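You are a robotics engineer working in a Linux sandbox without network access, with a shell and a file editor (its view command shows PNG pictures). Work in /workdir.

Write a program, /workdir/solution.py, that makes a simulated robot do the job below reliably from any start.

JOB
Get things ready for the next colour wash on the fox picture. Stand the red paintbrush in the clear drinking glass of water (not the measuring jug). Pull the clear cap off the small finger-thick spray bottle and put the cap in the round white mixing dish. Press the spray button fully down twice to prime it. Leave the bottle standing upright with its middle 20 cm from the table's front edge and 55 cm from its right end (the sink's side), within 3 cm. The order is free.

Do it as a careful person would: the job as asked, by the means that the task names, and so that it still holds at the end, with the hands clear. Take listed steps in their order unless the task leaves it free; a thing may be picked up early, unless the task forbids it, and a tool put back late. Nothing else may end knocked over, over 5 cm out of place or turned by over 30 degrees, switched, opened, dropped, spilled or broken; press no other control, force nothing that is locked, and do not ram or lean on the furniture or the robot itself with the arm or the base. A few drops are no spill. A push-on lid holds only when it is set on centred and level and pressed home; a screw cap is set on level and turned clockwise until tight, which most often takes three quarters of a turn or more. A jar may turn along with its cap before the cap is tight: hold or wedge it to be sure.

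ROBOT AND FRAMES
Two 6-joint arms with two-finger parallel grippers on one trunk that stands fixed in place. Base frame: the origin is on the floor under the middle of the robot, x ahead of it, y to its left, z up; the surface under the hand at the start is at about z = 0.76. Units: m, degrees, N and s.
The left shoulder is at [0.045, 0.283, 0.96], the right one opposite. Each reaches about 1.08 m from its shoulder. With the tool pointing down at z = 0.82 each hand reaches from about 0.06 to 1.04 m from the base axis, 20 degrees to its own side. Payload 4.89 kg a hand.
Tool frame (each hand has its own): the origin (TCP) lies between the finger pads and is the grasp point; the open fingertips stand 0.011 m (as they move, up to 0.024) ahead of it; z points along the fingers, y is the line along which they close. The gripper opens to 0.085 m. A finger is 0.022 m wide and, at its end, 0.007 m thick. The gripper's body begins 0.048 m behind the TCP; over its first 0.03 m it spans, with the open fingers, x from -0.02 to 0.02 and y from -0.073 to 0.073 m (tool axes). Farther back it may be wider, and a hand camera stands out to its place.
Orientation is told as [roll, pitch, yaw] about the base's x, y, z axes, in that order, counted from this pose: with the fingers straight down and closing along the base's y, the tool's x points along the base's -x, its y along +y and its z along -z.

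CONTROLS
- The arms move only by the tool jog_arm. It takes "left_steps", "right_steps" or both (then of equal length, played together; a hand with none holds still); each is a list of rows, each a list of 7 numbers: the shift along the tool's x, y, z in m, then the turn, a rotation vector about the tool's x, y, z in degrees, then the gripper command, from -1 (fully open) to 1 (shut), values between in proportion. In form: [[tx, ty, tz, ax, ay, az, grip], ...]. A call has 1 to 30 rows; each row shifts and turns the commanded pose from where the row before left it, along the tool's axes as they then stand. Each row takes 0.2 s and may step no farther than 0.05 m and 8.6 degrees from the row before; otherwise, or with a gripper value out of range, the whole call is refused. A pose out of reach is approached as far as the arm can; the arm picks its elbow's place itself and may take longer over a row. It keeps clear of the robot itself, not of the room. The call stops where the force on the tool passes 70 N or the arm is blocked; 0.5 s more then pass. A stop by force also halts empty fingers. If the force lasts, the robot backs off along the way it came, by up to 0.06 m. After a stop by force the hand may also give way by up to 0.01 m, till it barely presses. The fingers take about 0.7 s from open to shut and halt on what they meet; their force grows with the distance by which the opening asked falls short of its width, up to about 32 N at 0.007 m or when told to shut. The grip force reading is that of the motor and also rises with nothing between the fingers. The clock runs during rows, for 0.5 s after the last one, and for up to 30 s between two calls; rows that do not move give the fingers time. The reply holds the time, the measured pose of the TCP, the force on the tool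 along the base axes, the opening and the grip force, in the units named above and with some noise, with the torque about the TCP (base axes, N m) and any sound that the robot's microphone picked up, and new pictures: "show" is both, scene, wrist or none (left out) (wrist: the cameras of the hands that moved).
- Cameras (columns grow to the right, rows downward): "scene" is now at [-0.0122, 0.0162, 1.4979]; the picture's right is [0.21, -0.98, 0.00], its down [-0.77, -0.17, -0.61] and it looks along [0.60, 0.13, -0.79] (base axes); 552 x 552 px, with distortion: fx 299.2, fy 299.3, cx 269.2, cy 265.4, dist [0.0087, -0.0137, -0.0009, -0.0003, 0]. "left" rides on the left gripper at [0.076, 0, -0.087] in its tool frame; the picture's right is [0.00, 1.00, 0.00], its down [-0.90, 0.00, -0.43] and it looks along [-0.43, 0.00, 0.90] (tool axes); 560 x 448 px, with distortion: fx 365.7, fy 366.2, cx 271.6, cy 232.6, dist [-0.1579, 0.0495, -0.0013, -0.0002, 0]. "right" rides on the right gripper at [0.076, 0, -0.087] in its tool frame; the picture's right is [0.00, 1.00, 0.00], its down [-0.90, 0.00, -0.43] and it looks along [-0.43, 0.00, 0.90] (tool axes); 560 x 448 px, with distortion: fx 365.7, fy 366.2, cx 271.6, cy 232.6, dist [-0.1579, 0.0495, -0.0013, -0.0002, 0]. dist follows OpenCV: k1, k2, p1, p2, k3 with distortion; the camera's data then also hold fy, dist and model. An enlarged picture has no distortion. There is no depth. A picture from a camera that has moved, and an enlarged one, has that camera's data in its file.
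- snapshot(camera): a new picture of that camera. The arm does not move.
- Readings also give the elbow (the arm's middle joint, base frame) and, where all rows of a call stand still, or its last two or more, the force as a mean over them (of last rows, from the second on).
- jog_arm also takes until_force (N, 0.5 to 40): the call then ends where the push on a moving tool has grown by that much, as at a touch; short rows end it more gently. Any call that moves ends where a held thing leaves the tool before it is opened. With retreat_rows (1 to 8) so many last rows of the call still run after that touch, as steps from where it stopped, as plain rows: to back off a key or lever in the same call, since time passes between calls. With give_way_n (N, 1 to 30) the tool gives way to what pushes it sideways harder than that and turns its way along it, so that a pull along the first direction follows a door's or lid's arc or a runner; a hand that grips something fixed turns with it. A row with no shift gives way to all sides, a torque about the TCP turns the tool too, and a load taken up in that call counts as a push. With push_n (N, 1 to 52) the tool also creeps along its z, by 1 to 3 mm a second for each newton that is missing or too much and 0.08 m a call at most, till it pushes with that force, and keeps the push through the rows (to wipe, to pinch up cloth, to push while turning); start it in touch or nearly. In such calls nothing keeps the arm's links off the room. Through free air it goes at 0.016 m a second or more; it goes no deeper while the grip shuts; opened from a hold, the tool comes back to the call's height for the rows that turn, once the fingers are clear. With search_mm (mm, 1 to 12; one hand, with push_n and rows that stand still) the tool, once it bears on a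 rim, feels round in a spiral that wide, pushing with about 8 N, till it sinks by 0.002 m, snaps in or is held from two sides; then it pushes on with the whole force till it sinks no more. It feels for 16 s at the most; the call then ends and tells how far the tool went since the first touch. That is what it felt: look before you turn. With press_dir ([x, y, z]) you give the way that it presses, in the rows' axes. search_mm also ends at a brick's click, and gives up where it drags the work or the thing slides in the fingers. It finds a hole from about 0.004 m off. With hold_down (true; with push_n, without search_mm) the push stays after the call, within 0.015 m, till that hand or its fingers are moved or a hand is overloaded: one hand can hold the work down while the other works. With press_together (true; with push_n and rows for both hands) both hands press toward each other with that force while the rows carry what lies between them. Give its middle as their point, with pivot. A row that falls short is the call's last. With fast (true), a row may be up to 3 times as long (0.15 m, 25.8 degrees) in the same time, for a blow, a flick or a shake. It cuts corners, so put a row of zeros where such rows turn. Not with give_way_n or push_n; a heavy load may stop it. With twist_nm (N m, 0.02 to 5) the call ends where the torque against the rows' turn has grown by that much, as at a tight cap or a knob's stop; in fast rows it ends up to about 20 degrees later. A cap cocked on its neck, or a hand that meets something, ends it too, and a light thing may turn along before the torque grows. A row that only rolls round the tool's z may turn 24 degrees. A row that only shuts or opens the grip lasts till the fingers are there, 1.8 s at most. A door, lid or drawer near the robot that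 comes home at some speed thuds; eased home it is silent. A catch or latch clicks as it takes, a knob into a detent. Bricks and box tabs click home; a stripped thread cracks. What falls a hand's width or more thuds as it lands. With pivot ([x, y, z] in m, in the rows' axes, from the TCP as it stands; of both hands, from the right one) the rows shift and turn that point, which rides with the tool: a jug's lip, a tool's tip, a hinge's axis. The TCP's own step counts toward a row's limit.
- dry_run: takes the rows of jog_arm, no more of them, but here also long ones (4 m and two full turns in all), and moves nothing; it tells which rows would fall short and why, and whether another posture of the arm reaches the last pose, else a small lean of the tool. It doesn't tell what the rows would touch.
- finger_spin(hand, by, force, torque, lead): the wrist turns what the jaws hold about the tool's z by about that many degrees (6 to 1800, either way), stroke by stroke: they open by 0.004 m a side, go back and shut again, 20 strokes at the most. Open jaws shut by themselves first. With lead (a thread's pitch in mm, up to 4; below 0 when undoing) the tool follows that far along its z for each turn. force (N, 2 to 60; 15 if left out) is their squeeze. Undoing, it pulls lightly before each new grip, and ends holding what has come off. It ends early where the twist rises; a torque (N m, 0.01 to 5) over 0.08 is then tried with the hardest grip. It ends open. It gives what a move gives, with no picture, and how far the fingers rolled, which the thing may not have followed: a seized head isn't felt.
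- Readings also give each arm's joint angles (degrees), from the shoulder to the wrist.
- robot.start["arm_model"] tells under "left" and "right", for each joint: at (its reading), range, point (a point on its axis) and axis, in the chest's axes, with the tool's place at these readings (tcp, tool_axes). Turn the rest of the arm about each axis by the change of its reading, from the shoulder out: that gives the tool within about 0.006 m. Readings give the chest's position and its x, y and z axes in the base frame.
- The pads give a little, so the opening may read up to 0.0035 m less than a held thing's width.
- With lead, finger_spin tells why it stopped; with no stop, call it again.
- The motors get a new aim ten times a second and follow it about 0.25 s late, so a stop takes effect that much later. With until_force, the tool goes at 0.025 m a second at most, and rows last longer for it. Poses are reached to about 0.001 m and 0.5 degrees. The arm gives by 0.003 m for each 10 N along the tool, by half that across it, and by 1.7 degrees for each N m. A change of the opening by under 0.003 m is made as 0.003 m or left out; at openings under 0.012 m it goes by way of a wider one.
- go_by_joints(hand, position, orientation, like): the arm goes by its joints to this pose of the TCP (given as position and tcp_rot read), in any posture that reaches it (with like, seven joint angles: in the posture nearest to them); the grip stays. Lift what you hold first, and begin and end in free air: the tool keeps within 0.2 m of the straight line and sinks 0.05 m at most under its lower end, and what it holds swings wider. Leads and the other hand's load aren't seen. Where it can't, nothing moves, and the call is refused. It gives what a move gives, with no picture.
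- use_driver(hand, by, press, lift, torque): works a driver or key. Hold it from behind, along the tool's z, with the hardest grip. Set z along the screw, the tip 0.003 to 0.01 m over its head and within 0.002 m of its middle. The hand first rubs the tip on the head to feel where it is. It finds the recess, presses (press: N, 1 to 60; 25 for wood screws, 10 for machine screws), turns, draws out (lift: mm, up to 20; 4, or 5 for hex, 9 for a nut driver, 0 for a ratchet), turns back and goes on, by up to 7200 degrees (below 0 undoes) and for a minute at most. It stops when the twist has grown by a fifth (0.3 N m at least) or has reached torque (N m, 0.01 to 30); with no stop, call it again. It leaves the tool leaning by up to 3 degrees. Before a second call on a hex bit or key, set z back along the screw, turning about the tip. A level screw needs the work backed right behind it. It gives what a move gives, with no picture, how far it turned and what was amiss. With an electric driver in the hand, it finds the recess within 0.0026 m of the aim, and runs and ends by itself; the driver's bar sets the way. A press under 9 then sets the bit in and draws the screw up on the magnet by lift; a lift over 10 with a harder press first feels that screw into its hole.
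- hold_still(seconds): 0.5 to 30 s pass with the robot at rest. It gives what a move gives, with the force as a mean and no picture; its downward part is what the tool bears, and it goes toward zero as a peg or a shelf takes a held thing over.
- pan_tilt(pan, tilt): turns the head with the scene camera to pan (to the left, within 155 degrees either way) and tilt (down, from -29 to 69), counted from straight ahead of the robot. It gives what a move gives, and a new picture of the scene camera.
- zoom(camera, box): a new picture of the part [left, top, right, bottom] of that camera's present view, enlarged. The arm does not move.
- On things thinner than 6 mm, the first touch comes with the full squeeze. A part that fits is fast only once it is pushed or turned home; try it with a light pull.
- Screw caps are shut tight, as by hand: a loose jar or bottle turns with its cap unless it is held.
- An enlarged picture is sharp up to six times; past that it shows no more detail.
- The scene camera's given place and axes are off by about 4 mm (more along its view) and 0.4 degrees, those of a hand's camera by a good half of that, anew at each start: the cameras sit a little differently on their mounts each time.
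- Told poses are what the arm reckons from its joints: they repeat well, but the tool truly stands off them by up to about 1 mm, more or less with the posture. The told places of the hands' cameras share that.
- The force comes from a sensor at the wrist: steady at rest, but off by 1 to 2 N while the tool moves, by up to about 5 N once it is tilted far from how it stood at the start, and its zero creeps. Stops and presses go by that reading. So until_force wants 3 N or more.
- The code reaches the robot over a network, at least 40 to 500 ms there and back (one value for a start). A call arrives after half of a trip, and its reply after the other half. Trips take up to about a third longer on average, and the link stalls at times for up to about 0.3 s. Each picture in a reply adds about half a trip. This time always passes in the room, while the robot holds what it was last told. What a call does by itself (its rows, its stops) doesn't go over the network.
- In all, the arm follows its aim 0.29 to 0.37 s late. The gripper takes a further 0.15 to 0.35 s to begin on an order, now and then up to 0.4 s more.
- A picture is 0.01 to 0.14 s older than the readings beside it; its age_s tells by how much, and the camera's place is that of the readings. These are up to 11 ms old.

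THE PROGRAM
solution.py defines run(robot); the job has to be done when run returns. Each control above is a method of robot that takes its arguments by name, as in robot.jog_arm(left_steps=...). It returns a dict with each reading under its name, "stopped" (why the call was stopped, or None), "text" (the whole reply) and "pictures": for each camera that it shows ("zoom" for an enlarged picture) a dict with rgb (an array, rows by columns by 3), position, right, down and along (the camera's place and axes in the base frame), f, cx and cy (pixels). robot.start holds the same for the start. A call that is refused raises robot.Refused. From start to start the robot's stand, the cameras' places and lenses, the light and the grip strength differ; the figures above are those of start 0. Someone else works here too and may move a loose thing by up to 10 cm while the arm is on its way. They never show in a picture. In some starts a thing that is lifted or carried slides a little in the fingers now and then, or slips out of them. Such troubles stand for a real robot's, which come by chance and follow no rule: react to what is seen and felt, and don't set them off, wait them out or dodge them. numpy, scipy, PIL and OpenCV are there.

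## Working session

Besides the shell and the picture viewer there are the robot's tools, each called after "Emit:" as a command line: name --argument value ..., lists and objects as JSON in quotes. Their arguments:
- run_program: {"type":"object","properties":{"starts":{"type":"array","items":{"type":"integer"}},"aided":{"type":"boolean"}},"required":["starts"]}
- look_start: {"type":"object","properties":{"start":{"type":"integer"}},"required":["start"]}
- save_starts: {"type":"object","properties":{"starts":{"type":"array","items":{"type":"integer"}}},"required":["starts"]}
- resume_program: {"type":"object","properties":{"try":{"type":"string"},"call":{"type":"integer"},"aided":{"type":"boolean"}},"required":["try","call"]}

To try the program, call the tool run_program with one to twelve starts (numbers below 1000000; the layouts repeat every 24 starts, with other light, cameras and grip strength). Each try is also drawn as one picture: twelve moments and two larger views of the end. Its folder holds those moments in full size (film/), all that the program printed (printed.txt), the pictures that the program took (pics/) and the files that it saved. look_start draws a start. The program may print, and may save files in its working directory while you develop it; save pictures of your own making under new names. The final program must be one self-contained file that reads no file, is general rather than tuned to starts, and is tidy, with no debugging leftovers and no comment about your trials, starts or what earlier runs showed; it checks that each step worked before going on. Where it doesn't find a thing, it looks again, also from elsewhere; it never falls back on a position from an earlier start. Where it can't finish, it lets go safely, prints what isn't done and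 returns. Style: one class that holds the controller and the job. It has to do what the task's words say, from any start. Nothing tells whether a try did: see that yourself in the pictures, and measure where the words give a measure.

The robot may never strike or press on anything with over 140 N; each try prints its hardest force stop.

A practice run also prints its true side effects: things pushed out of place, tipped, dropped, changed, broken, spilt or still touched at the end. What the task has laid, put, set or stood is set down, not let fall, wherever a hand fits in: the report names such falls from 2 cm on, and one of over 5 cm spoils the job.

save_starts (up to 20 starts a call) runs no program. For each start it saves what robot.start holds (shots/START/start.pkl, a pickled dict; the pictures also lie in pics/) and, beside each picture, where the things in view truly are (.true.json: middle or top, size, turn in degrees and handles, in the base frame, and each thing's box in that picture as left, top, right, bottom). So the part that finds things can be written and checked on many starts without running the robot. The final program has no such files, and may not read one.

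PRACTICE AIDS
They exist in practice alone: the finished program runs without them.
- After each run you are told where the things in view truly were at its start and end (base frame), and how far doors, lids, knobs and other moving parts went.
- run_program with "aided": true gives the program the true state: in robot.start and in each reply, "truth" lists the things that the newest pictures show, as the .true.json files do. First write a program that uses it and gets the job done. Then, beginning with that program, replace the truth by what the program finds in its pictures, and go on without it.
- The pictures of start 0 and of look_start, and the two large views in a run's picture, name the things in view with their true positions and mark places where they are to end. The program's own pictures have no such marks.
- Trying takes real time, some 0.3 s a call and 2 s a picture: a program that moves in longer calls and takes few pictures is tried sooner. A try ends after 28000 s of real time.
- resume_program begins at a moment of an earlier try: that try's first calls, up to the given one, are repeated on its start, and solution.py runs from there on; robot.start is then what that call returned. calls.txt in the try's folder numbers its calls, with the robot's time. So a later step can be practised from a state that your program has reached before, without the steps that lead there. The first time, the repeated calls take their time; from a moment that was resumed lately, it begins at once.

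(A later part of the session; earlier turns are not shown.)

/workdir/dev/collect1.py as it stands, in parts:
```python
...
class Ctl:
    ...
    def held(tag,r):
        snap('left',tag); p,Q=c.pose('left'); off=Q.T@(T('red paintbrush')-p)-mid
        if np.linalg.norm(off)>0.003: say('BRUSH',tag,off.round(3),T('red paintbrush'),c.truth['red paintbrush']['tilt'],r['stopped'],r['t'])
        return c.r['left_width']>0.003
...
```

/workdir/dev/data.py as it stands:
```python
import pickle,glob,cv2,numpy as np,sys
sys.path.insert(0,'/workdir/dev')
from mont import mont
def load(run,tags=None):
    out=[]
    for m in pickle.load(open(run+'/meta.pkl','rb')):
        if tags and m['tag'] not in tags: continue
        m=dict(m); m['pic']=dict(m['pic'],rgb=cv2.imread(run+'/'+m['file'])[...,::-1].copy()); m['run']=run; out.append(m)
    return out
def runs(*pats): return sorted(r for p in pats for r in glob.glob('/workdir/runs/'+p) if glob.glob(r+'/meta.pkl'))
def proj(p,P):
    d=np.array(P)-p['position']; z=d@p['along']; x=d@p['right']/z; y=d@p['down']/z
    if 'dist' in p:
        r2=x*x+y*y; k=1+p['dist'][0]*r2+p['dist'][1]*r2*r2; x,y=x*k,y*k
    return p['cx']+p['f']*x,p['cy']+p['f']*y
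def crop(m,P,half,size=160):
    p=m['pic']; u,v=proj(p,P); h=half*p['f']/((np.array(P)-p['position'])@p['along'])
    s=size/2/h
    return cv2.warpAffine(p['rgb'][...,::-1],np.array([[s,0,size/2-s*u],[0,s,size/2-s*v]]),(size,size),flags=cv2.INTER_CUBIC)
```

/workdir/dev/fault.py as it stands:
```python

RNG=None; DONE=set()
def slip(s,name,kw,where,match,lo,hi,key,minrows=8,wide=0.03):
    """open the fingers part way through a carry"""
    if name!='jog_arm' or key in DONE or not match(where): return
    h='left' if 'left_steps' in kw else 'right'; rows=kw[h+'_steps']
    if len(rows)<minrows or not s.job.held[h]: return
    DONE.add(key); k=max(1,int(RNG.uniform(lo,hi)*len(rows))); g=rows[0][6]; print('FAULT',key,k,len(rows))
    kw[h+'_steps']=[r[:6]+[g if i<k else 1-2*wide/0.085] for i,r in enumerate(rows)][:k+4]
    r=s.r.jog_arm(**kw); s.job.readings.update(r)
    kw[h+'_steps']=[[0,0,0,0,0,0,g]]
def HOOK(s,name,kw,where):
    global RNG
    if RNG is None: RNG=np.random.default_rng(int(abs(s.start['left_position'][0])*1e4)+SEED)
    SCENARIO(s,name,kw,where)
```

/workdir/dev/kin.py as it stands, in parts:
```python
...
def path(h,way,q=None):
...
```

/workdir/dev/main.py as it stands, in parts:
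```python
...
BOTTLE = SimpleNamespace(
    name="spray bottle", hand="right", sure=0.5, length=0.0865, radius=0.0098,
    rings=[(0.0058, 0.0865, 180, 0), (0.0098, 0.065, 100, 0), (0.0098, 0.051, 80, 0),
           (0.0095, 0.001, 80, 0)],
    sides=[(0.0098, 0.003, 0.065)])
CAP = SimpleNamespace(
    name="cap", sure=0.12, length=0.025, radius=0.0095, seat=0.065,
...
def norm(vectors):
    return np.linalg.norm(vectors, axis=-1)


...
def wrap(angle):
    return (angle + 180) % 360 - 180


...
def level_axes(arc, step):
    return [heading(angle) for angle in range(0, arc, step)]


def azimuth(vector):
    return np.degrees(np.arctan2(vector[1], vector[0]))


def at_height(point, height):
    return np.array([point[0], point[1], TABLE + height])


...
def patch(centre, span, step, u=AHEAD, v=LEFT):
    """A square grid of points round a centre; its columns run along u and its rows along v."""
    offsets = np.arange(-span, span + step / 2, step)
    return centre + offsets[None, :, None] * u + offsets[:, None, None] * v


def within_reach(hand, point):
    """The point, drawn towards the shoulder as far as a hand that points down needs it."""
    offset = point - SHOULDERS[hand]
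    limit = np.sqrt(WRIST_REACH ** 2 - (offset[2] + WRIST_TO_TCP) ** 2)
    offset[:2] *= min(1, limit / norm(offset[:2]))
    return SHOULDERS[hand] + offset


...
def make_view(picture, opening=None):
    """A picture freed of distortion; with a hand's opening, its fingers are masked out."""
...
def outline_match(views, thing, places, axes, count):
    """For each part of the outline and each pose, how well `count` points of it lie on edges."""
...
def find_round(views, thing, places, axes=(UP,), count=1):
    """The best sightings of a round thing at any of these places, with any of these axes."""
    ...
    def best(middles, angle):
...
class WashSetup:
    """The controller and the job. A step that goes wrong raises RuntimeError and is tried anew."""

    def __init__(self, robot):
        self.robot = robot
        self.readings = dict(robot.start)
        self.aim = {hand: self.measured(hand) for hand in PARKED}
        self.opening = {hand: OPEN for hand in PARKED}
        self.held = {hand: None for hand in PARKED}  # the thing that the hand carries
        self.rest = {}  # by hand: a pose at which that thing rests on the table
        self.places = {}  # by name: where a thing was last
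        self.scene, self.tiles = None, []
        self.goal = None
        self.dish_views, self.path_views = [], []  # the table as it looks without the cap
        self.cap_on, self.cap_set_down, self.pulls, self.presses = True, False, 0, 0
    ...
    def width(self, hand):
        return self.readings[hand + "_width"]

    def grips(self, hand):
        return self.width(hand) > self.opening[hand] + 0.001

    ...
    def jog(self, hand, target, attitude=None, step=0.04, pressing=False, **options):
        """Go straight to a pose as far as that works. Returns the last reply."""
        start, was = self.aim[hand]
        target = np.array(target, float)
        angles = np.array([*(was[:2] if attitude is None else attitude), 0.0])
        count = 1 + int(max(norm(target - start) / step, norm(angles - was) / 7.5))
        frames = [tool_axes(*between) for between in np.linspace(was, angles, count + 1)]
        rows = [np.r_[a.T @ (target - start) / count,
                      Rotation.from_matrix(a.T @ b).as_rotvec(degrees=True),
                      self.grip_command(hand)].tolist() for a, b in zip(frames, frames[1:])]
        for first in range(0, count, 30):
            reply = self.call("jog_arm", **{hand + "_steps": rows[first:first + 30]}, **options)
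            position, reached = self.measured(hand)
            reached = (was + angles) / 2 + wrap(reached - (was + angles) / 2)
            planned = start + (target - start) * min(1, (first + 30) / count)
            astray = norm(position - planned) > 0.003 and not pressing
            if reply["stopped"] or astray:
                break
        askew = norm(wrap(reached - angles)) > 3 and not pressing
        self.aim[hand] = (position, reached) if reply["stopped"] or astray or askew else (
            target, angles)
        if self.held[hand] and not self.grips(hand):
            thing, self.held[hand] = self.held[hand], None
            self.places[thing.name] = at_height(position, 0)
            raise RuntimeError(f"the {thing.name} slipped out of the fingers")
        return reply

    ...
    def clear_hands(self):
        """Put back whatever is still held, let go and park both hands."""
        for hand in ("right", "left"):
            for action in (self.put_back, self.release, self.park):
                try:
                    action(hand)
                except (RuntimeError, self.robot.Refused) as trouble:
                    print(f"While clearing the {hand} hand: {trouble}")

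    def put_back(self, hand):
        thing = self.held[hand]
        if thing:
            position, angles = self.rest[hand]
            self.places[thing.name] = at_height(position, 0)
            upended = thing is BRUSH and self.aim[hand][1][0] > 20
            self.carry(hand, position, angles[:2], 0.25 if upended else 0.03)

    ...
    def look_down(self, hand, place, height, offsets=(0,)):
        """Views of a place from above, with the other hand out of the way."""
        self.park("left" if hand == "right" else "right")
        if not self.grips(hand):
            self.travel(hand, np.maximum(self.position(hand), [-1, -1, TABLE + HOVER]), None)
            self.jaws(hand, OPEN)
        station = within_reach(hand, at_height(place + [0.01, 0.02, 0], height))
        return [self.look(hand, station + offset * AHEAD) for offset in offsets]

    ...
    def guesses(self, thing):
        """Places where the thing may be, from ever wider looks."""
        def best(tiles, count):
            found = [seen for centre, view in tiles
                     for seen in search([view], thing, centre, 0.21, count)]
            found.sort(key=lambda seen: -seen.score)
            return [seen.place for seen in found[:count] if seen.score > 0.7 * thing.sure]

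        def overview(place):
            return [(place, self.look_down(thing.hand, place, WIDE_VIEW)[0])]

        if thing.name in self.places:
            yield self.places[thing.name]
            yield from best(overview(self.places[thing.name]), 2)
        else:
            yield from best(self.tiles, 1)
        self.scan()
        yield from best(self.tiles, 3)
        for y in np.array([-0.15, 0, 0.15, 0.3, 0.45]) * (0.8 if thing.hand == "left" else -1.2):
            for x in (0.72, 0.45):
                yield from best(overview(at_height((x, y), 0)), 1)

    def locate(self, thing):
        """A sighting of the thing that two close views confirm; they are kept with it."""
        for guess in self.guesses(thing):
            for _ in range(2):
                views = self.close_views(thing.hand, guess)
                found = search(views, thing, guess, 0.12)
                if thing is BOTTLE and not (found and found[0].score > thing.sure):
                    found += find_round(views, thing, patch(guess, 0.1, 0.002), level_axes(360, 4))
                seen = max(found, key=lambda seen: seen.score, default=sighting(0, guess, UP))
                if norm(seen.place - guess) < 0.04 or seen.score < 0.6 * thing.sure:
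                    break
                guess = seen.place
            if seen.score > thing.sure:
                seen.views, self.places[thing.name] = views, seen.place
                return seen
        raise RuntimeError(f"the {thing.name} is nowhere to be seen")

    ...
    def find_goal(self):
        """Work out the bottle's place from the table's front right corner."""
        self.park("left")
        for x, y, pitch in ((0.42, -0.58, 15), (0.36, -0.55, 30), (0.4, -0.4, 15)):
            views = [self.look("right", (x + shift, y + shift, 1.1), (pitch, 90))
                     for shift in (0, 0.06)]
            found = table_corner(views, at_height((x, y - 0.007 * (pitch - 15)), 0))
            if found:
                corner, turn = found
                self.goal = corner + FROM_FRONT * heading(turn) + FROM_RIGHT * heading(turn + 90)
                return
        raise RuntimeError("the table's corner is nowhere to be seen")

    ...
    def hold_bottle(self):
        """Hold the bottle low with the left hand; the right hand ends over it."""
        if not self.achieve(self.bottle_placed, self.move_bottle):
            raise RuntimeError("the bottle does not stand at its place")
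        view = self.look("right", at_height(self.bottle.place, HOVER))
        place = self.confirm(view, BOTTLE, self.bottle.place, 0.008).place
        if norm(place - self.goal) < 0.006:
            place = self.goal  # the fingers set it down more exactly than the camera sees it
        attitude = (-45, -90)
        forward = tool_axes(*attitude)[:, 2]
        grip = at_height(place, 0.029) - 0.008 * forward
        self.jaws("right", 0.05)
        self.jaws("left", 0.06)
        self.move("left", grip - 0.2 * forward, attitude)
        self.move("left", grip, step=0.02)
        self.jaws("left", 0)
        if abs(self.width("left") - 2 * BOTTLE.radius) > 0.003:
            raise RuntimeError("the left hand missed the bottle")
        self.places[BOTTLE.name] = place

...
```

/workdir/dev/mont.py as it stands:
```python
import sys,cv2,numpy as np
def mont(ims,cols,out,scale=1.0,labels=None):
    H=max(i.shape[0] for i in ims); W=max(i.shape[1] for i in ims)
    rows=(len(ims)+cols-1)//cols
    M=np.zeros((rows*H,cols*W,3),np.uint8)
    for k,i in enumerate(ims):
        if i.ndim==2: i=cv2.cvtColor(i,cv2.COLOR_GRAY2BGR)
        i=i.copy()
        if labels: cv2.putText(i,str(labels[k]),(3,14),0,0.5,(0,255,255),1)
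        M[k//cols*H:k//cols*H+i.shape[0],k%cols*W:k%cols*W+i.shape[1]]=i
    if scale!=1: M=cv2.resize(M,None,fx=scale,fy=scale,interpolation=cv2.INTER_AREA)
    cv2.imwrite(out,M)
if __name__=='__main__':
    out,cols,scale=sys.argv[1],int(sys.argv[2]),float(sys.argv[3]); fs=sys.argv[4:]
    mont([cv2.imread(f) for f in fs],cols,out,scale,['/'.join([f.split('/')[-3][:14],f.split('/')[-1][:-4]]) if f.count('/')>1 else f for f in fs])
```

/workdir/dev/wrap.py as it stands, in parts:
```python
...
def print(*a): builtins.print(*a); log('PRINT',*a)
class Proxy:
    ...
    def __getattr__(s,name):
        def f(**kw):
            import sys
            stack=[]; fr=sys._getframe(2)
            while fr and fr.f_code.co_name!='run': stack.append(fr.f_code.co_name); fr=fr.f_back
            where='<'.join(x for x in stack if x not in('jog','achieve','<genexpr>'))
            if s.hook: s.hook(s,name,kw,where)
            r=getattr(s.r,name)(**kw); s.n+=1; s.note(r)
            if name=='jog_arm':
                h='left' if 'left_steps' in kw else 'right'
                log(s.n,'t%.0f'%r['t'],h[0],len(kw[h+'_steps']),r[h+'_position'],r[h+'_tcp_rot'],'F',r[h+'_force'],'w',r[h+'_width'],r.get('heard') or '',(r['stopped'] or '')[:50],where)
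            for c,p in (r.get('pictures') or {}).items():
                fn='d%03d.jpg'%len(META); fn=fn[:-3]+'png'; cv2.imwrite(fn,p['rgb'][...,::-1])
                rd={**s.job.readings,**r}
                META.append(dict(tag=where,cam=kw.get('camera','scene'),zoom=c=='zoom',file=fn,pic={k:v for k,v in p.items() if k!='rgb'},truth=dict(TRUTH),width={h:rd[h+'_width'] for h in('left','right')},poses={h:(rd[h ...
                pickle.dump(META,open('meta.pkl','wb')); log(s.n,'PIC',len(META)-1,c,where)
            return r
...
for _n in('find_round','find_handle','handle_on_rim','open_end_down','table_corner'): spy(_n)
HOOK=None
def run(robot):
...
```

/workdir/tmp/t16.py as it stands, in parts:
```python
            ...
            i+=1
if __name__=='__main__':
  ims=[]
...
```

```bash
cd /workdir && grep -h -B2 "did not arrive" runs/020_start32/log.txt runs/020_start34/log.txt | grep -v PRINT | cut -c1-220 | head -24; cat > tmp/t18.py <<'EOF'
import sys,time,pickle; sys.path.insert(0,'dev')
from data import *
ims=[]
for r,ids in (('runs/020_start32',(12,13,14,19,20,22)),('runs/020_start34',(12,13,14,15,16,18))):
    M=pickle.load(open(r+'/meta.pkl','rb'))
    for i in ids:
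        m=dict(M[i]); m['pic']=dict(m['pic'],rgb=cv2.imread(r+'/'+m['file'])[...,::-1].copy())
        ims.append(crop(m,M[13]['truth']['small spray bottle']['centre'],0.07,300))
    print(M[13]['truth']['small spray bottle'],M[13]['truth'].get('spray bottle cap'))
mont(ims,4,'tmp/m.png',1)
EOF
python3 tmp/t18.py
```

```text
524 t1271 r 9 [0.2431, -0.3859, 1.0303] [-0.2, -0.1, 90.1] F [0.5, 0.3, 0.1] w 0.0851   move<travel<look<look_down<close_views<locate<bottle_placed
525 t1272 r 3 [0.2433, -0.3861, 1.0305] [0.0, -0.1, 90.1] F [0.3, 0.4, 0.2] w 0.0851   move<travel<look<look_down<close_views<locate<bottle_placed
--
1034 t2589 r 9 [0.2416, -0.3843, 1.0325] [-0.2, -0.1, 90.1] F [0.8, -0.8, 0.3] w 0.0851   move<travel<look<look_down<close_views<locate<bottle_placed
1035 t2590 r 3 [0.2418, -0.3846, 1.0328] [-0.1, -0.1, 90.1] F [0.9, -0.6, 0.0] w 0.0851   move<travel<look<look_down<close_views<locate<bottle_placed
--
1189 t2949 r 9 [0.2454, -0.3862, 1.0328] [-0.1, 0.0, 90.1] F [-0.1, -1.0, -0.4] w 0.0851   move<travel<look<look_down<close_views<locate<bottle_placed
1190 t2950 r 3 [0.2442, -0.3862, 1.0323] [0.0, 0.0, 90.1] F [0.3, -1.0, -0.4] w 0.0851   move<travel<look<look_down<close_views<locate<bottle_placed
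--
2151 t5328 r 9 [0.2422, -0.384, 1.0316] [-0.2, 0.0, 90.2] F [-0.9, -0.6, -0.6] w 0.0851   move<travel<look<look_down<close_views<locate<bottle_placed
2152 t5329 r 3 [0.2416, -0.3842, 1.0316] [-0.1, 0.0, 90.2] F [-1.5, -1.0, -0.7] w 0.0851   move<travel<look<look_down<close_views<locate<bottle_placed
--
26 t40 r 1 [0.6571, -0.0729, 0.8488] [-0.7, -0.2, 89.9] F [0.9, 0.2, 4.8] w 0.0276   move<carry<move_bottle
27 t44 r 12 [0.4231, -0.0526, 0.8482] [-0.7, 0.3, 90.3] F [3.0, -0.5, 7.8] w 0.0276   move<carry<move_bottle
--
198 t424 r 6 [0.2653, -0.4073, 0.9998] [-0.3, 0.0, 89.9] F [0.7, -0.7, 0.0] w 0.0852   move<travel<look<look_down<close_views<locate<bottle_placed
199 t425 r 2 [0.2653, -0.4074, 0.9999] [-0.2, 0.0, 89.9] F [0.8, -0.6, 0.3] w 0.0852   move<travel<look<look_down<close_views<locate<bottle_placed
--
353 t775 r 9 [0.2411, -0.3836, 1.0333] [-0.2, 0.1, 89.9] F [0.3, -0.4, 0.6] w 0.0852   move<travel<look<look_down<close_views<locate<bottle_placed
354 t776 r 3 [0.2412, -0.3838, 1.0336] [0.0, 0.1, 89.9] F [0.6, -1.1, 0.6] w 0.0852   move<travel<look<look_down<close_views<locate<bottle_placed
--
1270 t2844 r 9 [0.2447, -0.3865, 1.0343] [-0.1, 0.0, 90.0] F [-0.1, -1.8, 0.2] w 0.0852   move<travel<look<look_down<close_views<locate<bottle_placed
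1271 t2845 r 3 [0.2448, -0.3867, 1.0346] [0.0, 0.0, 90.0] F [-0.4, -1.9, 0.0] w 0.0852   move<travel<look<look_down<close_views<locate<bottle_placed
--
{'name': 'small spray bottle', 'centre': [0.444, -0.055, 0.77], 'size': [0.02, 0.02, 0.076], 'yaw': -100.0, 'tilt': 90, 'foot_top_z': [0.76, 0.78]} {'name': 'spray bottle cap', 'centre': [0.405, -0.048, 0.77], 'size': [0.019, 0.019, 0.025], 'yaw': -100.0, 'tilt': 90, 'foot_top_z': [0.76, 0.78]}
{'name': 'small spray bottle', 'centre': [0.739, -0.124, 0.77], 'size': [0.02, 0.02, 0.076], 'yaw': 76.0, 'tilt': 90, 'foot_top_z': [0.76, 0.78]} {'name': 'spray bottle cap', 'centre': [0.701, -0.114, 0.77], 'size': [0.019, 0.019, 0.025], 'yaw': 76.0, 'tilt': 90, 'foot_top_z': [0.76, 0.78]}
```

View /workdir/tmp/m.png

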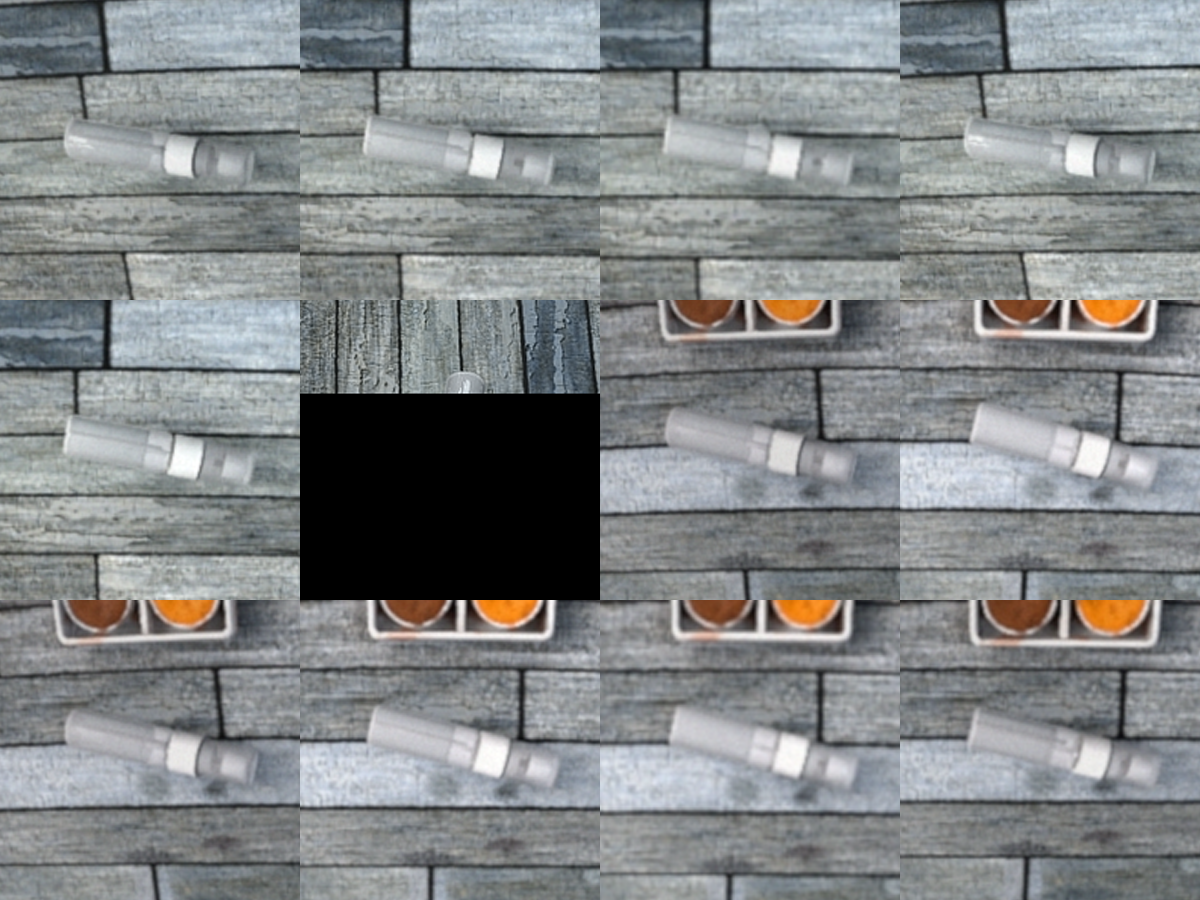

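```bash
cd /workdir && cat > tmp/t19.py <<'EOF'
import sys,time,pickle; sys.path.insert(0,'dev')
from data import *
from main import *
from multiprocessing import Pool
def V(r,m):
    return make_view(dict(m['pic'],rgb=cv2.imread(r+'/'+m['file'])[...,::-1].copy()),m['width'][m['cam']])
def L(rings,sides): return SimpleNamespace(length=0.0865,radius=0.0098,rings=rings,sides=sides)
VAR=[L([(0.0098,0.065,70,-1),(0.0098,0.051,70,1),(0.0095,0.0,70,0)],[(0.0098,0.003,0.065)]),
     L([(0.0098,0.065,60,-1),(0.0098,0.052,60,1),(0.0095,0.0,60,0),(0.0095,0.09,60,0)],[(0.0098,0.003,0.065)]),
     L([(0.0098,0.065,60,-1),(0.0098,0.052,60,1),(0.0095,0.0,60,0)],[(0.0098,0.003,0.044),(0.0098,0.052,0.065)]),
     ]
def job(a):
    r,i=a; M=pickle.load(open(r+'/meta.pkl','rb')); vs=[V(r,M[i]),V(r,M[i+1])]
    T=M[i+1]['truth']; c=np.array(T['small spray bottle']['centre']); g=at_height(np.array(M[i+1]['poses']['right'][0])-[0.01,0.02,0],0)
    out=[]
    for th in VAR:
        t=time.time(); f=find_round(vs,th,patch(g,0.1,0.002),level_axes(360,6),2)
        out.append(' '.join('%.2f@%.3f,%d'%(s.score,norm((s.place-c)[:2]),azimuth(s.axis)) for s in f))
    f=find_round(vs,VAR[1],patch(at_height(c,0),0.01,0.002),level_axes(360,4))
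    return r[-2:],i,'%.2f'%norm((g-c)[:2]),out,outline_match(vs,VAR[1],f[0].place[None],f[0].axis,20)[:,0].round(2) if f else '','%.1fs'%(time.time()-t)
if __name__=='__main__':
    jobs=[]
    for r in runs(sys.argv[1]):
        M=pickle.load(open(r+'/meta.pkl','rb')); seen=[]; i=12
        while i<len(M)-1 and len(seen)<int(sys.argv[2]):
            if 'close_views<locate<bottle_placed' in M[i]['tag']:
                p=np.array(M[i]['poses']['right'][0])
                if all(norm(p-q)>0.025 for q in seen) and M[i+1]['truth']['small spray bottle']['tilt']>45: jobs.append((r,i)); seen.append(p)
                i+=1
            i+=1
    with Pool(4) as p:
        for x in p.imap(job,jobs): print(*x)
EOF
nproc; time python3 tmp/t19.py '020_start3[24]' 12
```

```text
2
32 12 0.02 ['0.58@0.003,168 0.47@0.068,168', '0.47@0.005,174 0.41@0.057,-5', '0.56@0.003,168 0.53@0.032,-12'] [0.96 0.89 0.5  0.52 0.57 0.39] 7.5s
32 15 0.08 ['0.61@0.003,168 0.46@0.031,-12', '0.49@0.002,168 0.40@0.132,90', '0.67@0.003,174 0.56@0.031,-12'] [0.94 0.81 0.36 0.15 0.66 0.47] 7.7s
32 17 0.07 ['0.61@0.004,174 0.44@0.031,-12', '0.58@0.003,174 0.38@0.056,-90', '0.68@0.003,174 0.56@0.032,-5'] [0.93 0.82 0.4  0.36 0.54 0.71] 7.7s
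32 27 0.35 ['0.38@0.264,180 0.35@0.278,-174', '0.39@0.298,90 0.36@0.452,0', '0.45@0.279,180 0.43@0.420,180'] [ 0.56  0.44  0.55  0.57 -0.28 -0.42] 7.7s
32 33 0.34 ['0.42@0.268,180 0.40@0.262,180', '0.41@0.339,78 0.37@0.420,-96', '0.47@0.279,180 0.39@0.405,174'] [0.17 0.29 0.26 0.   0.49 0.27] 7.6s
32 35 0.14 ['0.44@0.069,174 0.41@0.172,-12', '0.43@0.194,-174 0.40@0.058,-5', '0.48@0.188,-5 0.47@0.144,-174'] [0.9  0.9  0.27 0.6  0.51 0.48] 7.6s
32 37 0.21 ['0.43@0.214,90 0.42@0.216,-90', '0.41@0.216,-90 0.40@0.217,-90', '0.51@0.193,0 0.46@0.181,0'] [0.58 0.51 0.13 0.39 0.34 0.26] 7.7s
32 40 0.33 ['0.41@0.289,174 0.40@0.262,180', '0.32@0.299,0 0.32@0.379,102', '0.43@0.289,180 0.42@0.426,126'] [ 0.22  0.35 -0.03  0.    0.31  0.28] 7.7s
32 45 0.17 ['0.45@0.162,0 0.41@0.289,-174', '0.34@0.167,-96 0.33@0.257,-84', '0.50@0.161,0 0.44@0.248,-174']  7.4s
32 48 0.37 ['0.40@0.429,-167 0.39@0.410,-12', '0.36@0.403,-174 0.35@0.299,90', '0.45@0.409,-5 0.44@0.349,0'] [0.26 0.39 0.25 0.   0.44 0.38] 7.6s
32 53 0.05 ['0.59@0.003,174 0.48@0.020,-12', '0.53@0.003,168 0.41@0.055,-18', '0.65@0.003,174 0.56@0.032,-5'] [0.92 0.84 0.38 0.23 0.38 0.75] 7.9s
32 58 0.34 ['0.42@0.296,-5 0.41@0.382,-90', '0.44@0.296,-5 0.43@0.398,-90', '0.46@0.289,-84 0.44@0.356,0']  7.5s
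34 12 0.05 ['0.70@0.005,168 0.58@0.017,-12', '0.74@0.004,168 0.39@0.058,-12', '0.77@0.004,168 0.53@0.016,-12'] [0.95 0.91 0.6  0.71 0.61 0.82] 7.8s
34 14 0.00 ['0.67@0.004,168 0.43@0.018,-12', '0.65@0.004,168 0.42@0.058,-12', '0.71@0.004,168 0.53@0.084,180'] [0.96 0.88 0.53 0.44 0.52 0.76] 7.8s
34 17 0.07 ['0.63@0.004,168 0.46@0.126,-90', '0.66@0.004,168 0.48@0.126,90', '0.69@0.004,168 0.54@0.018,-12'] [0.9  0.8  0.58 0.6  0.58 0.68] 7.7s
34 19 0.12 ['0.43@0.234,12 0.42@0.174,-90', '0.45@0.130,-90 0.42@0.086,-96', '0.46@0.236,6 0.45@0.122,18'] [0.87 0.73 0.56 0.46 0.54 0.87] 7.6s
34 21 0.06 ['0.67@0.004,168 0.45@0.125,-90', '0.61@0.004,162 0.50@0.126,90', '0.70@0.004,168 0.54@0.084,180'] [0.92 0.84 0.46 0.44 0.56 0.84] 7.8s
34 23 0.14 ['0.45@0.176,-90 0.43@0.238,6', '0.50@0.170,180 0.44@0.086,-96', '0.50@0.238,6 0.48@0.170,180'] [0.85 0.68 0.66 0.4  0.51 0.84] 7.6s
34 31 0.11 ['0.40@0.084,174 0.40@0.033,-12', '0.36@0.006,168 0.34@0.055,-90', '0.44@0.034,-18 0.41@0.135,180'] [0.98 0.93 0.11 0.78 0.71 0.06] 7.7s
34 33 0.10 ['0.71@0.005,168 0.52@0.018,-12', '0.75@0.004,168 0.36@0.178,90', '0.78@0.004,168 0.57@0.018,-12'] [0.98 0.91 0.52 0.71 0.64 0.85] 8.1s
34 37 0.08 ['0.72@0.005,168 0.55@0.018,-12', '0.74@0.005,168 0.40@0.019,-12', '0.77@0.005,168 0.59@0.018,-12'] [0.98 0.9  0.58 0.7  0.61 0.83] 8.3s
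34 39 0.43 ['0.42@0.469,-5 0.41@0.515,90', '0.49@0.510,90 0.40@0.525,-96', '0.50@0.448,-174 0.49@0.495,180']  7.7s
34 41 0.51 ['0.43@0.512,-90 0.42@0.493,6', '0.50@0.513,90 0.39@0.526,-90', '0.51@0.497,0 0.49@0.483,0']  7.8s
34 44 0.18 ['0.46@0.278,-41 0.41@0.277,12', '0.32@0.278,-41 0.32@0.163,0', '0.48@0.213,0 0.40@0.205,0']  7.4s
real	2m16.436s
user	4m29.361s
sys	0m0.891s
```

```bash
cd /workdir && python3 - <<'EOF'
s=open('dev/main.py').read()
def rep(a,b):
    global s
    assert s.count(a)==1,(s.count(a),a); s=s.replace(a,b)
rep('''CAP = SimpleNamespace(''','''LYING_BOTTLE = SimpleNamespace(
    length=BOTTLE.length, radius=BOTTLE.radius, sides=BOTTLE.sides,
    rings=[(0.0098, 0.065, 70, -1), (0.0098, 0.051, 70, 1), (0.0095, 0, 70, 0)])
CAP = SimpleNamespace(''')
rep('''                    found += find_round(views, thing, patch(guess, 0.1, 0.002), level_axes(360, 4))
''','''                    found += find_round(views, LYING_BOTTLE, patch(guess, 0.11, 0.002),
                                        level_axes(360, 5))
''')
rep('''            yield from best(overview(self.places[thing.name]), 2)
''','''            yield from best(overview(self.places[thing.name]), 2)
            if thing is BOTTLE:  # only close views show it if it has fallen and rolled away
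                yield from (self.places[thing.name] + 0.14 * way for way in level_axes(360, 90))
''')
rep('''        station = within_reach(hand, at_height(place + [0.01, 0.02, 0], height))
''','''        station = within_reach(hand, at_height((max(place[0] + 0.01, 0.41), place[1] + 0.02), height))
''')
rep('''raise RuntimeError(f"the {thing.name} is nowhere to be seen")''','''raise LookupError(f"the {thing.name} is nowhere to be seen")''')
rep('''raise RuntimeError("the table's corner is nowhere to be seen")''','''raise LookupError("the table's corner is nowhere to be seen")''')
rep('''            raise RuntimeError("the bottle does not stand at its place")''','''            raise LookupError("the bottle does not stand at its place")''')
rep('''            except (RuntimeError, self.robot.Refused) as trouble:
                print(f"Trouble: {trouble}.")
                self.clear_hands()
''','''            except (RuntimeError, LookupError, self.robot.Refused) as trouble:
                print(f"Trouble: {trouble}.")
                self.clear_hands()
                if isinstance(trouble, LookupError):
                    break
''')
rep('''    """The controller and the job. A step that goes wrong raises RuntimeError and is tried anew."""
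''','''    """The controller and the job.

    A step that goes wrong raises RuntimeError and is tried anew. LookupError means that a whole
    search has come to nothing, and ends the part of the job that needed it.
    """
''')
rep('''        if self.held[hand] and not self.grips(hand):
            thing, self.held[hand] = self.held[hand], None
''','''        thing = self.held[hand]
        if thing and not (self.grips(hand) and self.width(hand) < 2 * thing.radius + 0.005):
            self.held[hand] = None
''')
open('dev/main.py','w').write(s)
s=open('dev/wrap.py').read()
rep("            if s.hook:","            if s.n>LIMIT: raise SystemExit('call limit')\n            if s.hook:")
rep("HOOK=None","HOOK=None; LIMIT=550")
open('dev/wrap.py','w').write(s)
EOF
rm -rf runs/020_start3[24]/pics; ls runs/020_start32 | head -5; grep -n "FAULT bottle" -B2 -A3 runs/020_start32/log.txt | cut -c1-150; sed -n 24,32p runs/020_start32/calls.txt | cut -c1-120
cat > tmp/sc.py <<'EOF'
SEED=2
def SCENARIO(s,name,kw,where):
    slip(s,name,kw,where,lambda w:w=='move<carry<move_bottle',0.1,0.9,'bottle',minrows=10,wide=0.08)
WashSetup.primed=lambda self:True; WashSetup.cap_in_dish=lambda self:True; WashSetup.brush_in_glass=lambda self:True
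LIMIT=220
EOF
sed -i 's/for i,r in enumerate(rows)\]\[:k+4\]/for i,r in enumerate(rows)][:k+6]/' dev/fault.py
cat dev/main.py dev/wrap.py dev/fault.py tmp/sc.py > solution.py; python3 -c "import solution"
```

```text
calls.txt
d000.png
d001.png
d002.png
d003.png
34-24 t40 r 1 [0.7739, -0.0826, 0.8207] [0.0, 0.0, 90.1] F [0.2, 1.1, -0.2] w 0.0198   jaws<grasp<move_bottle
35-25 t41 r 3 [0.7741, -0.0825, 0.8451] [0.0, 0.0, 90.1] F [0.1, 0.9, -0.5] w 0.0198   move<carry<move_bottle
36:PRINT FAULT bottle 15 18
37-26 t47 r 1 [0.4267, -0.0515, 0.8455] [-0.2, -0.1, 90.1] F [0.2, 0.8, -0.9] w 0.0163   move<carry<move_bottle
38-PRINT Trouble: the spray bottle slipped out of the fingers.
39-27 t49 r 1 [0.4267, -0.0515, 0.8454] [-0.2, -0.1, 90.1] F [0.3, 0.6, -0.8] w 0.0384   jaws<release<clear_hands
24 39.7 s jog_arm
25 41.3 s jog_arm
26 45.8 s jog_arm
27 47.4 s jog_arm
28 49.1 s jog_arm
29 50.8 s jog_arm
30 52.1 s jog_arm
31 55.9 s jog_arm
32 57.0 s jog_arm
```

Emit:
run_program --starts '[32,34,20,26,36,37]' --aided true

```text
start 32: the program crashed; ended at 494 s after 222 calls; force stops 0; side effects: atomiser tipped; atomiser is still touched; picture: runs/021_start32/film.png
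truly, at the start (base frame, m): red paintbrush middle [0.563, 0.083, 0.764], turned -57.0 degrees; water glass middle [0.79, 0.011, 0.817], turned -90.0 degrees; small spray bottle middle [0.772, -0.082, 0.798], turned -90.0 degrees; spray button middle [0.772, -0.082, 0.841], slid to -0.0 (shut 0.0, open 0.005); table front top [0.345, 0.1, 0.76], turned -90.0 degrees; clear ruler middle [0.612, 0.305, 0.761], turned -60.0 degrees; dark red pen cap middle [0.635, 0.312, 0.764], turned -146.0 degrees; dark red felt pen middle [0.674, 0.254, 0.764], turned -146.0 degrees; scarlet felt pen middle [0.674, 0.322, 0.764], turned -157.0 degrees; salmon pen cap middle [0.677, 0.343, 0.764], turned -145.0 degrees; scarlet pen cap middle [0.646, 0.387, 0.764], turned -157.0 degrees; salmon felt pen middle [0.716, 0.285, 0.764], turned -145.0 degrees; orange felt pen middle [0.732, 0.224, 0.764], turned 28.0 degrees; painted fox card middle [0.68, 0.12, 0.76], turned -92.0 degrees; blank card middle [0.585, -0.2, 0.76], turned -93.0 degrees; pencil middle [0.49, 0.43, 0.764], turned -87.0 degrees
truly, at the end (base frame, m): red paintbrush middle [0.563, 0.083, 0.764], turned -57.0 degrees; water glass middle [0.79, 0.011, 0.817], turned -90.0 degrees; small spray bottle middle [0.335, -0.383, 0.8], turned -10.0 degrees; spray button middle [0.327, -0.425, 0.8], slid to -0.0 (shut 0.0, open 0.005); table front top [0.345, 0.1, 0.76], turned -90.0 degrees; spray bottle cap middle [0.328, -0.421, 0.8], turned -10.0 degrees; paper ball middle [0.53, -0.53, 0.775], turned -70.0 degrees; blank card middle [0.585, -0.2, 0.76], turned -93.0 degrees; pencil middle [0.49, 0.43, 0.764], turned -87.0 degrees; pencil sketch card middle [0.59, 0.478, 0.76], turned -86.0 degrees; fan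 rotor middle [0.748, 0.605, 0.875], turned to 0.0 degrees (shut 0.0, open 360.0); red paint pan middle [0.715, -0.268, 0.766], turned -10.0 degrees; ink pad middle [0.73, -0.52, 0.768], turned -90.0 degrees; yellow paint pan middle [0.715, -0.23, 0.766], turned -50.0 degrees; scarlet pen cap middle [0.646, 0.387, 0.764], turned -157.0 degrees; mixing dish middle [0.75, -0.37, 0.769], turned -90.0 degrees
truly, parts that move: spray button slides from 0 (shut) to 5 (open) mm: -0 at the start, -0 to -0 on the way, -0 at the end; fan rotor turns from 0 (shut) to 360 (open) degrees: 0 at the start, 0 to 0 on the way, 0 at the end
FAULT bottle 15 18
Trouble: the spray bottle slipped out of the fingers.
Trouble: the spray bottle slipped out of the fingers.
Trouble: the spray bottle slipped out of the fingers.
Trouble: the spray bottle slipped out of the fingers.
Trouble: the spray bottle slipped out of the fingers.
call limit

start 34: the program ran to its end; ended at 175 s after 100 calls; force stops 0; side effects: none; picture: runs/021_start34/film.png
truly, at the start (base frame, m): red paintbrush middle [0.563, 0.083, 0.764], turned -57.0 degrees; water glass middle [0.79, 0.011, 0.817], turned -90.0 degrees; small spray bottle middle [0.772, -0.082, 0.798], turned -90.0 degrees; spray button middle [0.772, -0.082, 0.841], slid to -0.0 (shut 0.0, open 0.005); table front top [0.345, 0.1, 0.76], turned -90.0 degrees; blank card middle [0.585, -0.2, 0.76], turned -93.0 degrees; red paint pan middle [0.715, -0.268, 0.766], turned -10.0 degrees; paper ball middle [0.53, -0.53, 0.775], turned -70.0 degrees; yellow paint pan middle [0.715, -0.23, 0.766], turned -50.0 degrees; mixing dish middle [0.75, -0.37, 0.769], turned -90.0 degrees; green paint pan middle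 [0.755, -0.268, 0.766], turned 110.0 degrees; paint tin middle [0.735, -0.23, 0.766], turned -90.0 degrees; orange paint pan middle [0.715, -0.192, 0.766], turned -90.0 degrees; clear ruler middle [0.612, 0.305, 0.761], turned -60.0 degrees; blue paint pan middle [0.755, -0.23, 0.766], turned 70.0 degrees; dark red pen cap middle [0.635, 0.312, 0.764], turned -146.0 degrees
truly, at the end (base frame, m): red paintbrush middle [0.563, 0.083, 0.764], turned -57.0 degrees; water glass middle [0.79, 0.011, 0.817], turned -90.0 degrees; small spray bottle middle [0.422, -0.049, 0.798], turned 178.0 degrees; spray button middle [0.422, -0.049, 0.841], slid to -0.0 (shut 0.0, open 0.005); table front top [0.345, 0.1, 0.76], turned -90.0 degrees; paper ball middle [0.53, -0.53, 0.775], turned -70.0 degrees; pencil middle [0.49, 0.43, 0.764], turned -87.0 degrees; pencil sketch card middle [0.59, 0.478, 0.76], turned -86.0 degrees; fan rotor middle [0.748, 0.605, 0.875], turned to 0.0 degrees (shut 0.0, open 360.0); sponge middle [0.7, -0.785, 0.926]; scarlet pen cap middle [0.646, 0.387, 0.764], turned -157.0 degrees; clear ruler middle [0.612, 0.305, 0.761], turned -60.0 degrees; dark red pen cap middle [0.635, 0.312, 0.764], turned -146.0 degrees; salmon pen cap middle [0.677, 0.343, 0.764], turned -145.0 degrees; scarlet felt pen middle [0.674, 0.322, 0.764], turned -157.0 degrees
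truly, parts that move: spray button slides from 0 (shut) to 5 (open) mm: -0 at the start, -0 to -0 on the way, -0 at the end; fan rotor turns from 0 (shut) to 360 (open) degrees: 0 at the start, 0 to 0 on the way, 0 at the end
FAULT bottle 2 18
Trouble: the spray bottle slipped out of the fingers.
The job is done.

start 20: the program ran to its end; ended at 177 s after 99 calls; force stops 0; side effects: none; picture: runs/021_start20/film.png
truly, at the start (base frame, m): red paintbrush middle [0.563, 0.083, 0.764], turned -57.0 degrees; water glass middle [0.79, 0.011, 0.817], turned -90.0 degrees; small spray bottle middle [0.772, -0.082, 0.798], turned -90.0 degrees; spray button middle [0.772, -0.082, 0.841], slid to -0.0 (shut 0.0, open 0.005); table front top [0.345, 0.1, 0.76], turned -90.0 degrees; clear ruler middle [0.612, 0.305, 0.761], turned -60.0 degrees; dark red felt pen middle [0.674, 0.254, 0.764], turned -146.0 degrees; painted fox card middle [0.68, 0.12, 0.76], turned -92.0 degrees; dark red pen cap middle [0.635, 0.312, 0.764], turned -146.0 degrees; blank card middle [0.585, -0.2, 0.76], turned -93.0 degrees; scarlet felt pen middle [0.674, 0.322, 0.764], turned -157.0 degrees; orange felt pen middle [0.732, 0.224, 0.764], turned 28.0 degrees; salmon felt pen middle [0.716, 0.285, 0.764], turned -145.0 degrees; salmon pen cap middle [0.677, 0.343, 0.764], turned -145.0 degrees
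truly, at the end (base frame, m): red paintbrush middle [0.563, 0.083, 0.764], turned -57.0 degrees; water glass middle [0.79, 0.011, 0.817], turned -90.0 degrees; small spray bottle middle [0.421, -0.049, 0.798], turned -92.0 degrees; spray button middle [0.421, -0.049, 0.841], slid to -0.0 (shut 0.0, open 0.005); table front top [0.345, 0.1, 0.76], turned -90.0 degrees; paper ball middle [0.53, -0.53, 0.775], turned -70.0 degrees; pencil middle [0.49, 0.43, 0.764], turned -87.0 degrees; pencil sketch card middle [0.59, 0.478, 0.76], turned -86.0 degrees; fan rotor middle [0.748, 0.605, 0.875], turned to 0.0 degrees (shut 0.0, open 360.0); sponge middle [0.7, -0.785, 0.926]; scarlet pen cap middle [0.646, 0.387, 0.764], turned -157.0 degrees; clear ruler middle [0.612, 0.305, 0.761], turned -60.0 degrees; dark red pen cap middle [0.635, 0.312, 0.764], turned -146.0 degrees; salmon pen cap middle [0.677, 0.343, 0.764], turned -145.0 degrees; scarlet felt pen middle [0.674, 0.322, 0.764], turned -157.0 degrees
truly, parts that move: spray button slides from 0 (shut) to 5 (open) mm: -0 at the start, -0 to -0 on the way, -0 at the end; fan rotor turns from 0 (shut) to 360 (open) degrees: 0 at the start, 0 to 0 on the way, 0 at the end
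FAULT bottle 11 18
Trouble: the spray bottle slipped out of the fingers.
The job is done.

start 26: the program ran to its end; ended at 184 s after 98 calls; force stops 0; side effects: none; picture: runs/021_start26/film.png
truly, at the start (base frame, m): red paintbrush middle [0.563, 0.083, 0.764], turned -57.0 degrees; water glass middle [0.79, 0.011, 0.817], turned -90.0 degrees; small spray bottle middle [0.772, -0.082, 0.798], turned -90.0 degrees; spray button middle [0.772, -0.082, 0.841], slid to -0.0 (shut 0.0, open 0.005); table front top [0.345, 0.1, 0.76], turned -90.0 degrees; red paint pan middle [0.715, -0.268, 0.766], turned -10.0 degrees; yellow paint pan middle [0.715, -0.23, 0.766], turned -50.0 degrees; blank card middle [0.585, -0.2, 0.76], turned -93.0 degrees; mixing dish middle [0.75, -0.37, 0.769], turned -90.0 degrees; green paint pan middle [0.755, -0.268, 0.766], turned 110.0 degrees; paint tin middle [0.735, -0.23, 0.766], turned -90.0 degrees; orange paint pan middle [0.715, -0.192, 0.766], turned -90.0 degrees; blue paint pan middle [0.755, -0.23, 0.766], turned 70.0 degrees; spray bottle cap middle [0.772, -0.082, 0.837], turned -90.0 degrees; brown paint pan middle [0.755, -0.192, 0.766], turned 30.0 degrees; paper ball middle [0.53, -0.53, 0.775], turned -70.0 degrees
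truly, at the end (base frame, m): red paintbrush middle [0.563, 0.083, 0.764], turned -57.0 degrees; water glass middle [0.79, 0.011, 0.817], turned -90.0 degrees; small spray bottle middle [0.422, -0.05, 0.798], turned 44.0 degrees; spray button middle [0.422, -0.05, 0.841], slid to -0.0 (shut 0.0, open 0.005); table front top [0.345, 0.1, 0.76], turned -90.0 degrees; paper ball middle [0.53, -0.53, 0.775], turned -70.0 degrees; pencil middle [0.49, 0.43, 0.764], turned -87.0 degrees; pencil sketch card middle [0.59, 0.478, 0.76], turned -86.0 degrees; fan rotor middle [0.748, 0.605, 0.875], turned to 0.0 degrees (shut 0.0, open 360.0); sponge middle [0.7, -0.785, 0.926]; scarlet pen cap middle [0.646, 0.387, 0.764], turned -157.0 degrees; clear ruler middle [0.612, 0.305, 0.761], turned -60.0 degrees; dark red pen cap middle [0.635, 0.312, 0.764], turned -146.0 degrees; salmon pen cap middle [0.677, 0.343, 0.764], turned -145.0 degrees; scarlet felt pen middle [0.674, 0.322, 0.764], turned -157.0 degrees
truly, parts that move: spray button slides from 0 (shut) to 5 (open) mm: -0 at the start, -0 to -0 on the way, -0 at the end; fan rotor turns from 0 (shut) to 360 (open) degrees: 0 at the start, 0 to 0 on the way, 0 at the end
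FAULT bottle 2 18
Trouble: the spray bottle slipped out of the fingers.
The job is done.

start 36: the program ran to its end; ended at 198 s after 98 calls; force stops 0; side effects: none; picture: runs/021_start36/film.png
truly, at the start (base frame, m): red paintbrush middle [0.563, 0.083, 0.764], turned -57.0 degrees; water glass middle [0.79, 0.011, 0.817], turned -90.0 degrees; small spray bottle middle [0.772, -0.082, 0.798], turned -90.0 degrees; spray button middle [0.772, -0.082, 0.841], slid to -0.0 (shut 0.0, open 0.005); table front top [0.345, 0.1, 0.76], turned -90.0 degrees; blank card middle [0.585, -0.2, 0.76], turned -93.0 degrees; red paint pan middle [0.715, -0.268, 0.766], turned -10.0 degrees; yellow paint pan middle [0.715, -0.23, 0.766], turned -50.0 degrees; orange paint pan middle [0.715, -0.192, 0.766], turned -90.0 degrees; paint tin middle [0.735, -0.23, 0.766], turned -90.0 degrees; spray bottle cap middle [0.772, -0.082, 0.837], turned -90.0 degrees; green paint pan middle [0.755, -0.268, 0.766], turned 110.0 degrees; blue paint pan middle [0.755, -0.23, 0.766], turned 70.0 degrees; brown paint pan middle [0.755, -0.192, 0.766], turned 30.0 degrees; mixing dish middle [0.75, -0.37, 0.769], turned -90.0 degrees; paper ball middle [0.53, -0.53, 0.775], turned -70.0 degrees
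truly, at the end (base frame, m): red paintbrush middle [0.563, 0.083, 0.764], turned -57.0 degrees; water glass middle [0.79, 0.011, 0.817], turned -90.0 degrees; small spray bottle middle [0.42, -0.052, 0.798], turned -92.0 degrees; spray button middle [0.42, -0.052, 0.841], slid to -0.0 (shut 0.0, open 0.005); table front top [0.345, 0.1, 0.76], turned -90.0 degrees; paper ball middle [0.53, -0.53, 0.775], turned -70.0 degrees; pencil middle [0.49, 0.43, 0.764], turned -87.0 degrees; pencil sketch card middle [0.59, 0.478, 0.76], turned -86.0 degrees; fan rotor middle [0.748, 0.605, 0.875], turned to 0.0 degrees (shut 0.0, open 360.0); sponge middle [0.7, -0.785, 0.926]; scarlet pen cap middle [0.646, 0.387, 0.764], turned -157.0 degrees; clear ruler middle [0.612, 0.305, 0.761], turned -60.0 degrees; dark red pen cap middle [0.635, 0.312, 0.764], turned -146.0 degrees; salmon pen cap middle [0.677, 0.343, 0.764], turned -145.0 degrees; scarlet felt pen middle [0.674, 0.322, 0.764], turned -157.0 degrees
truly, parts that move: spray button slides from 0 (shut) to 5 (open) mm: -0 at the start, -0 to -0 on the way, -0 at the end; fan rotor turns from 0 (shut) to 360 (open) degrees: 0 at the start, 0 to 0 on the way, 0 at the end
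FAULT bottle 1 18
Trouble: the spray bottle slipped out of the fingers.
The job is done.

start 37: the program crashed; ended at 501 s after 222 calls; force stops 0; side effects: atomiser tipped; picture: runs/021_start37/film.png
truly, at the start (base frame, m): red paintbrush middle [0.563, 0.033, 0.764], turned -57.0 degrees; water glass middle [0.79, -0.039, 0.817], turned -90.0 degrees; small spray bottle middle [0.772, -0.132, 0.798], turned -90.0 degrees; spray button middle [0.772, -0.132, 0.841], slid to -0.0 (shut 0.0, open 0.005); table front top [0.345, 0.05, 0.76], turned -90.0 degrees; painted fox card middle [0.68, 0.07, 0.76], turned -92.0 degrees; dark red felt pen middle [0.674, 0.204, 0.764], turned -146.0 degrees; clear ruler middle [0.612, 0.255, 0.761], turned -60.0 degrees; dark red pen cap middle [0.635, 0.262, 0.764], turned -146.0 degrees; blank card middle [0.585, -0.25, 0.76], turned -93.0 degrees; orange felt pen middle [0.732, 0.174, 0.764], turned 28.0 degrees; scarlet felt pen middle [0.673, 0.272, 0.764], turned -157.0 degrees; salmon felt pen middle [0.716, 0.235, 0.764], turned -145.0 degrees; red paint pan middle [0.715, -0.318, 0.766], turned -10.0 degrees; salmon pen cap middle [0.677, 0.293, 0.764], turned -145.0 degrees; orange pen cap middle [0.765, 0.112, 0.764], turned 28.0 degrees
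truly, at the end (base frame, m): red paintbrush middle [0.563, 0.033, 0.764], turned -57.0 degrees; water glass middle [0.79, -0.039, 0.817], turned -90.0 degrees; small spray bottle middle [0.403, -0.369, 0.77], turned 9.0 degrees; spray button middle [0.396, -0.327, 0.77], slid to -0.0 (shut 0.0, open 0.005); table front top [0.345, 0.05, 0.76], turned -90.0 degrees; spray bottle cap middle [0.396, -0.331, 0.77], turned 9.0 degrees; fan rotor middle [0.748, 0.555, 0.875], turned to 0.0 degrees (shut 0.0, open 360.0); blank card middle [0.585, -0.25, 0.76], turned -93.0 degrees; pencil middle [0.49, 0.38, 0.764], turned -87.0 degrees; pencil sketch card middle [0.59, 0.428, 0.76], turned -86.0 degrees; scarlet pen cap middle [0.646, 0.337, 0.764], turned -157.0 degrees; fan switch middle [0.734, 0.537, 0.788], slid to 0.0 (shut 0.0, open 0.012)
truly, parts that move: spray button slides from 0 (shut) to 5 (open) mm: -0 at the start, -0 to -0 on the way, -0 at the end; fan rotor turns from 0 (shut) to 360 (open) degrees: 0 at the start, 0 to 0 on the way, 0 at the end; fan switch slides from 0 (shut) to 12 (open) mm: 0 at the start, 0 to 0 on the way, 0 at the end
FAULT bottle 12 19
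Trouble: the spray bottle slipped out of the fingers.
Trouble: there is no free place on the table.
Trouble: there is no free place on the table.
Trouble: there is no free place on the table.
Trouble: there is no free place on the table.
Trouble: there is no free place on the table.
Trouble: there is no free place on the table.
Trouble: there is no free place on the table.
Trouble: there is no free place on the table.
Trouble: there is no free place on the table.
Trouble: there is no free place on the table.
Trouble: there is no free place on the table.
Trouble: there is no free place on the table.
Trouble: there is no free place on the table.
call limit
```

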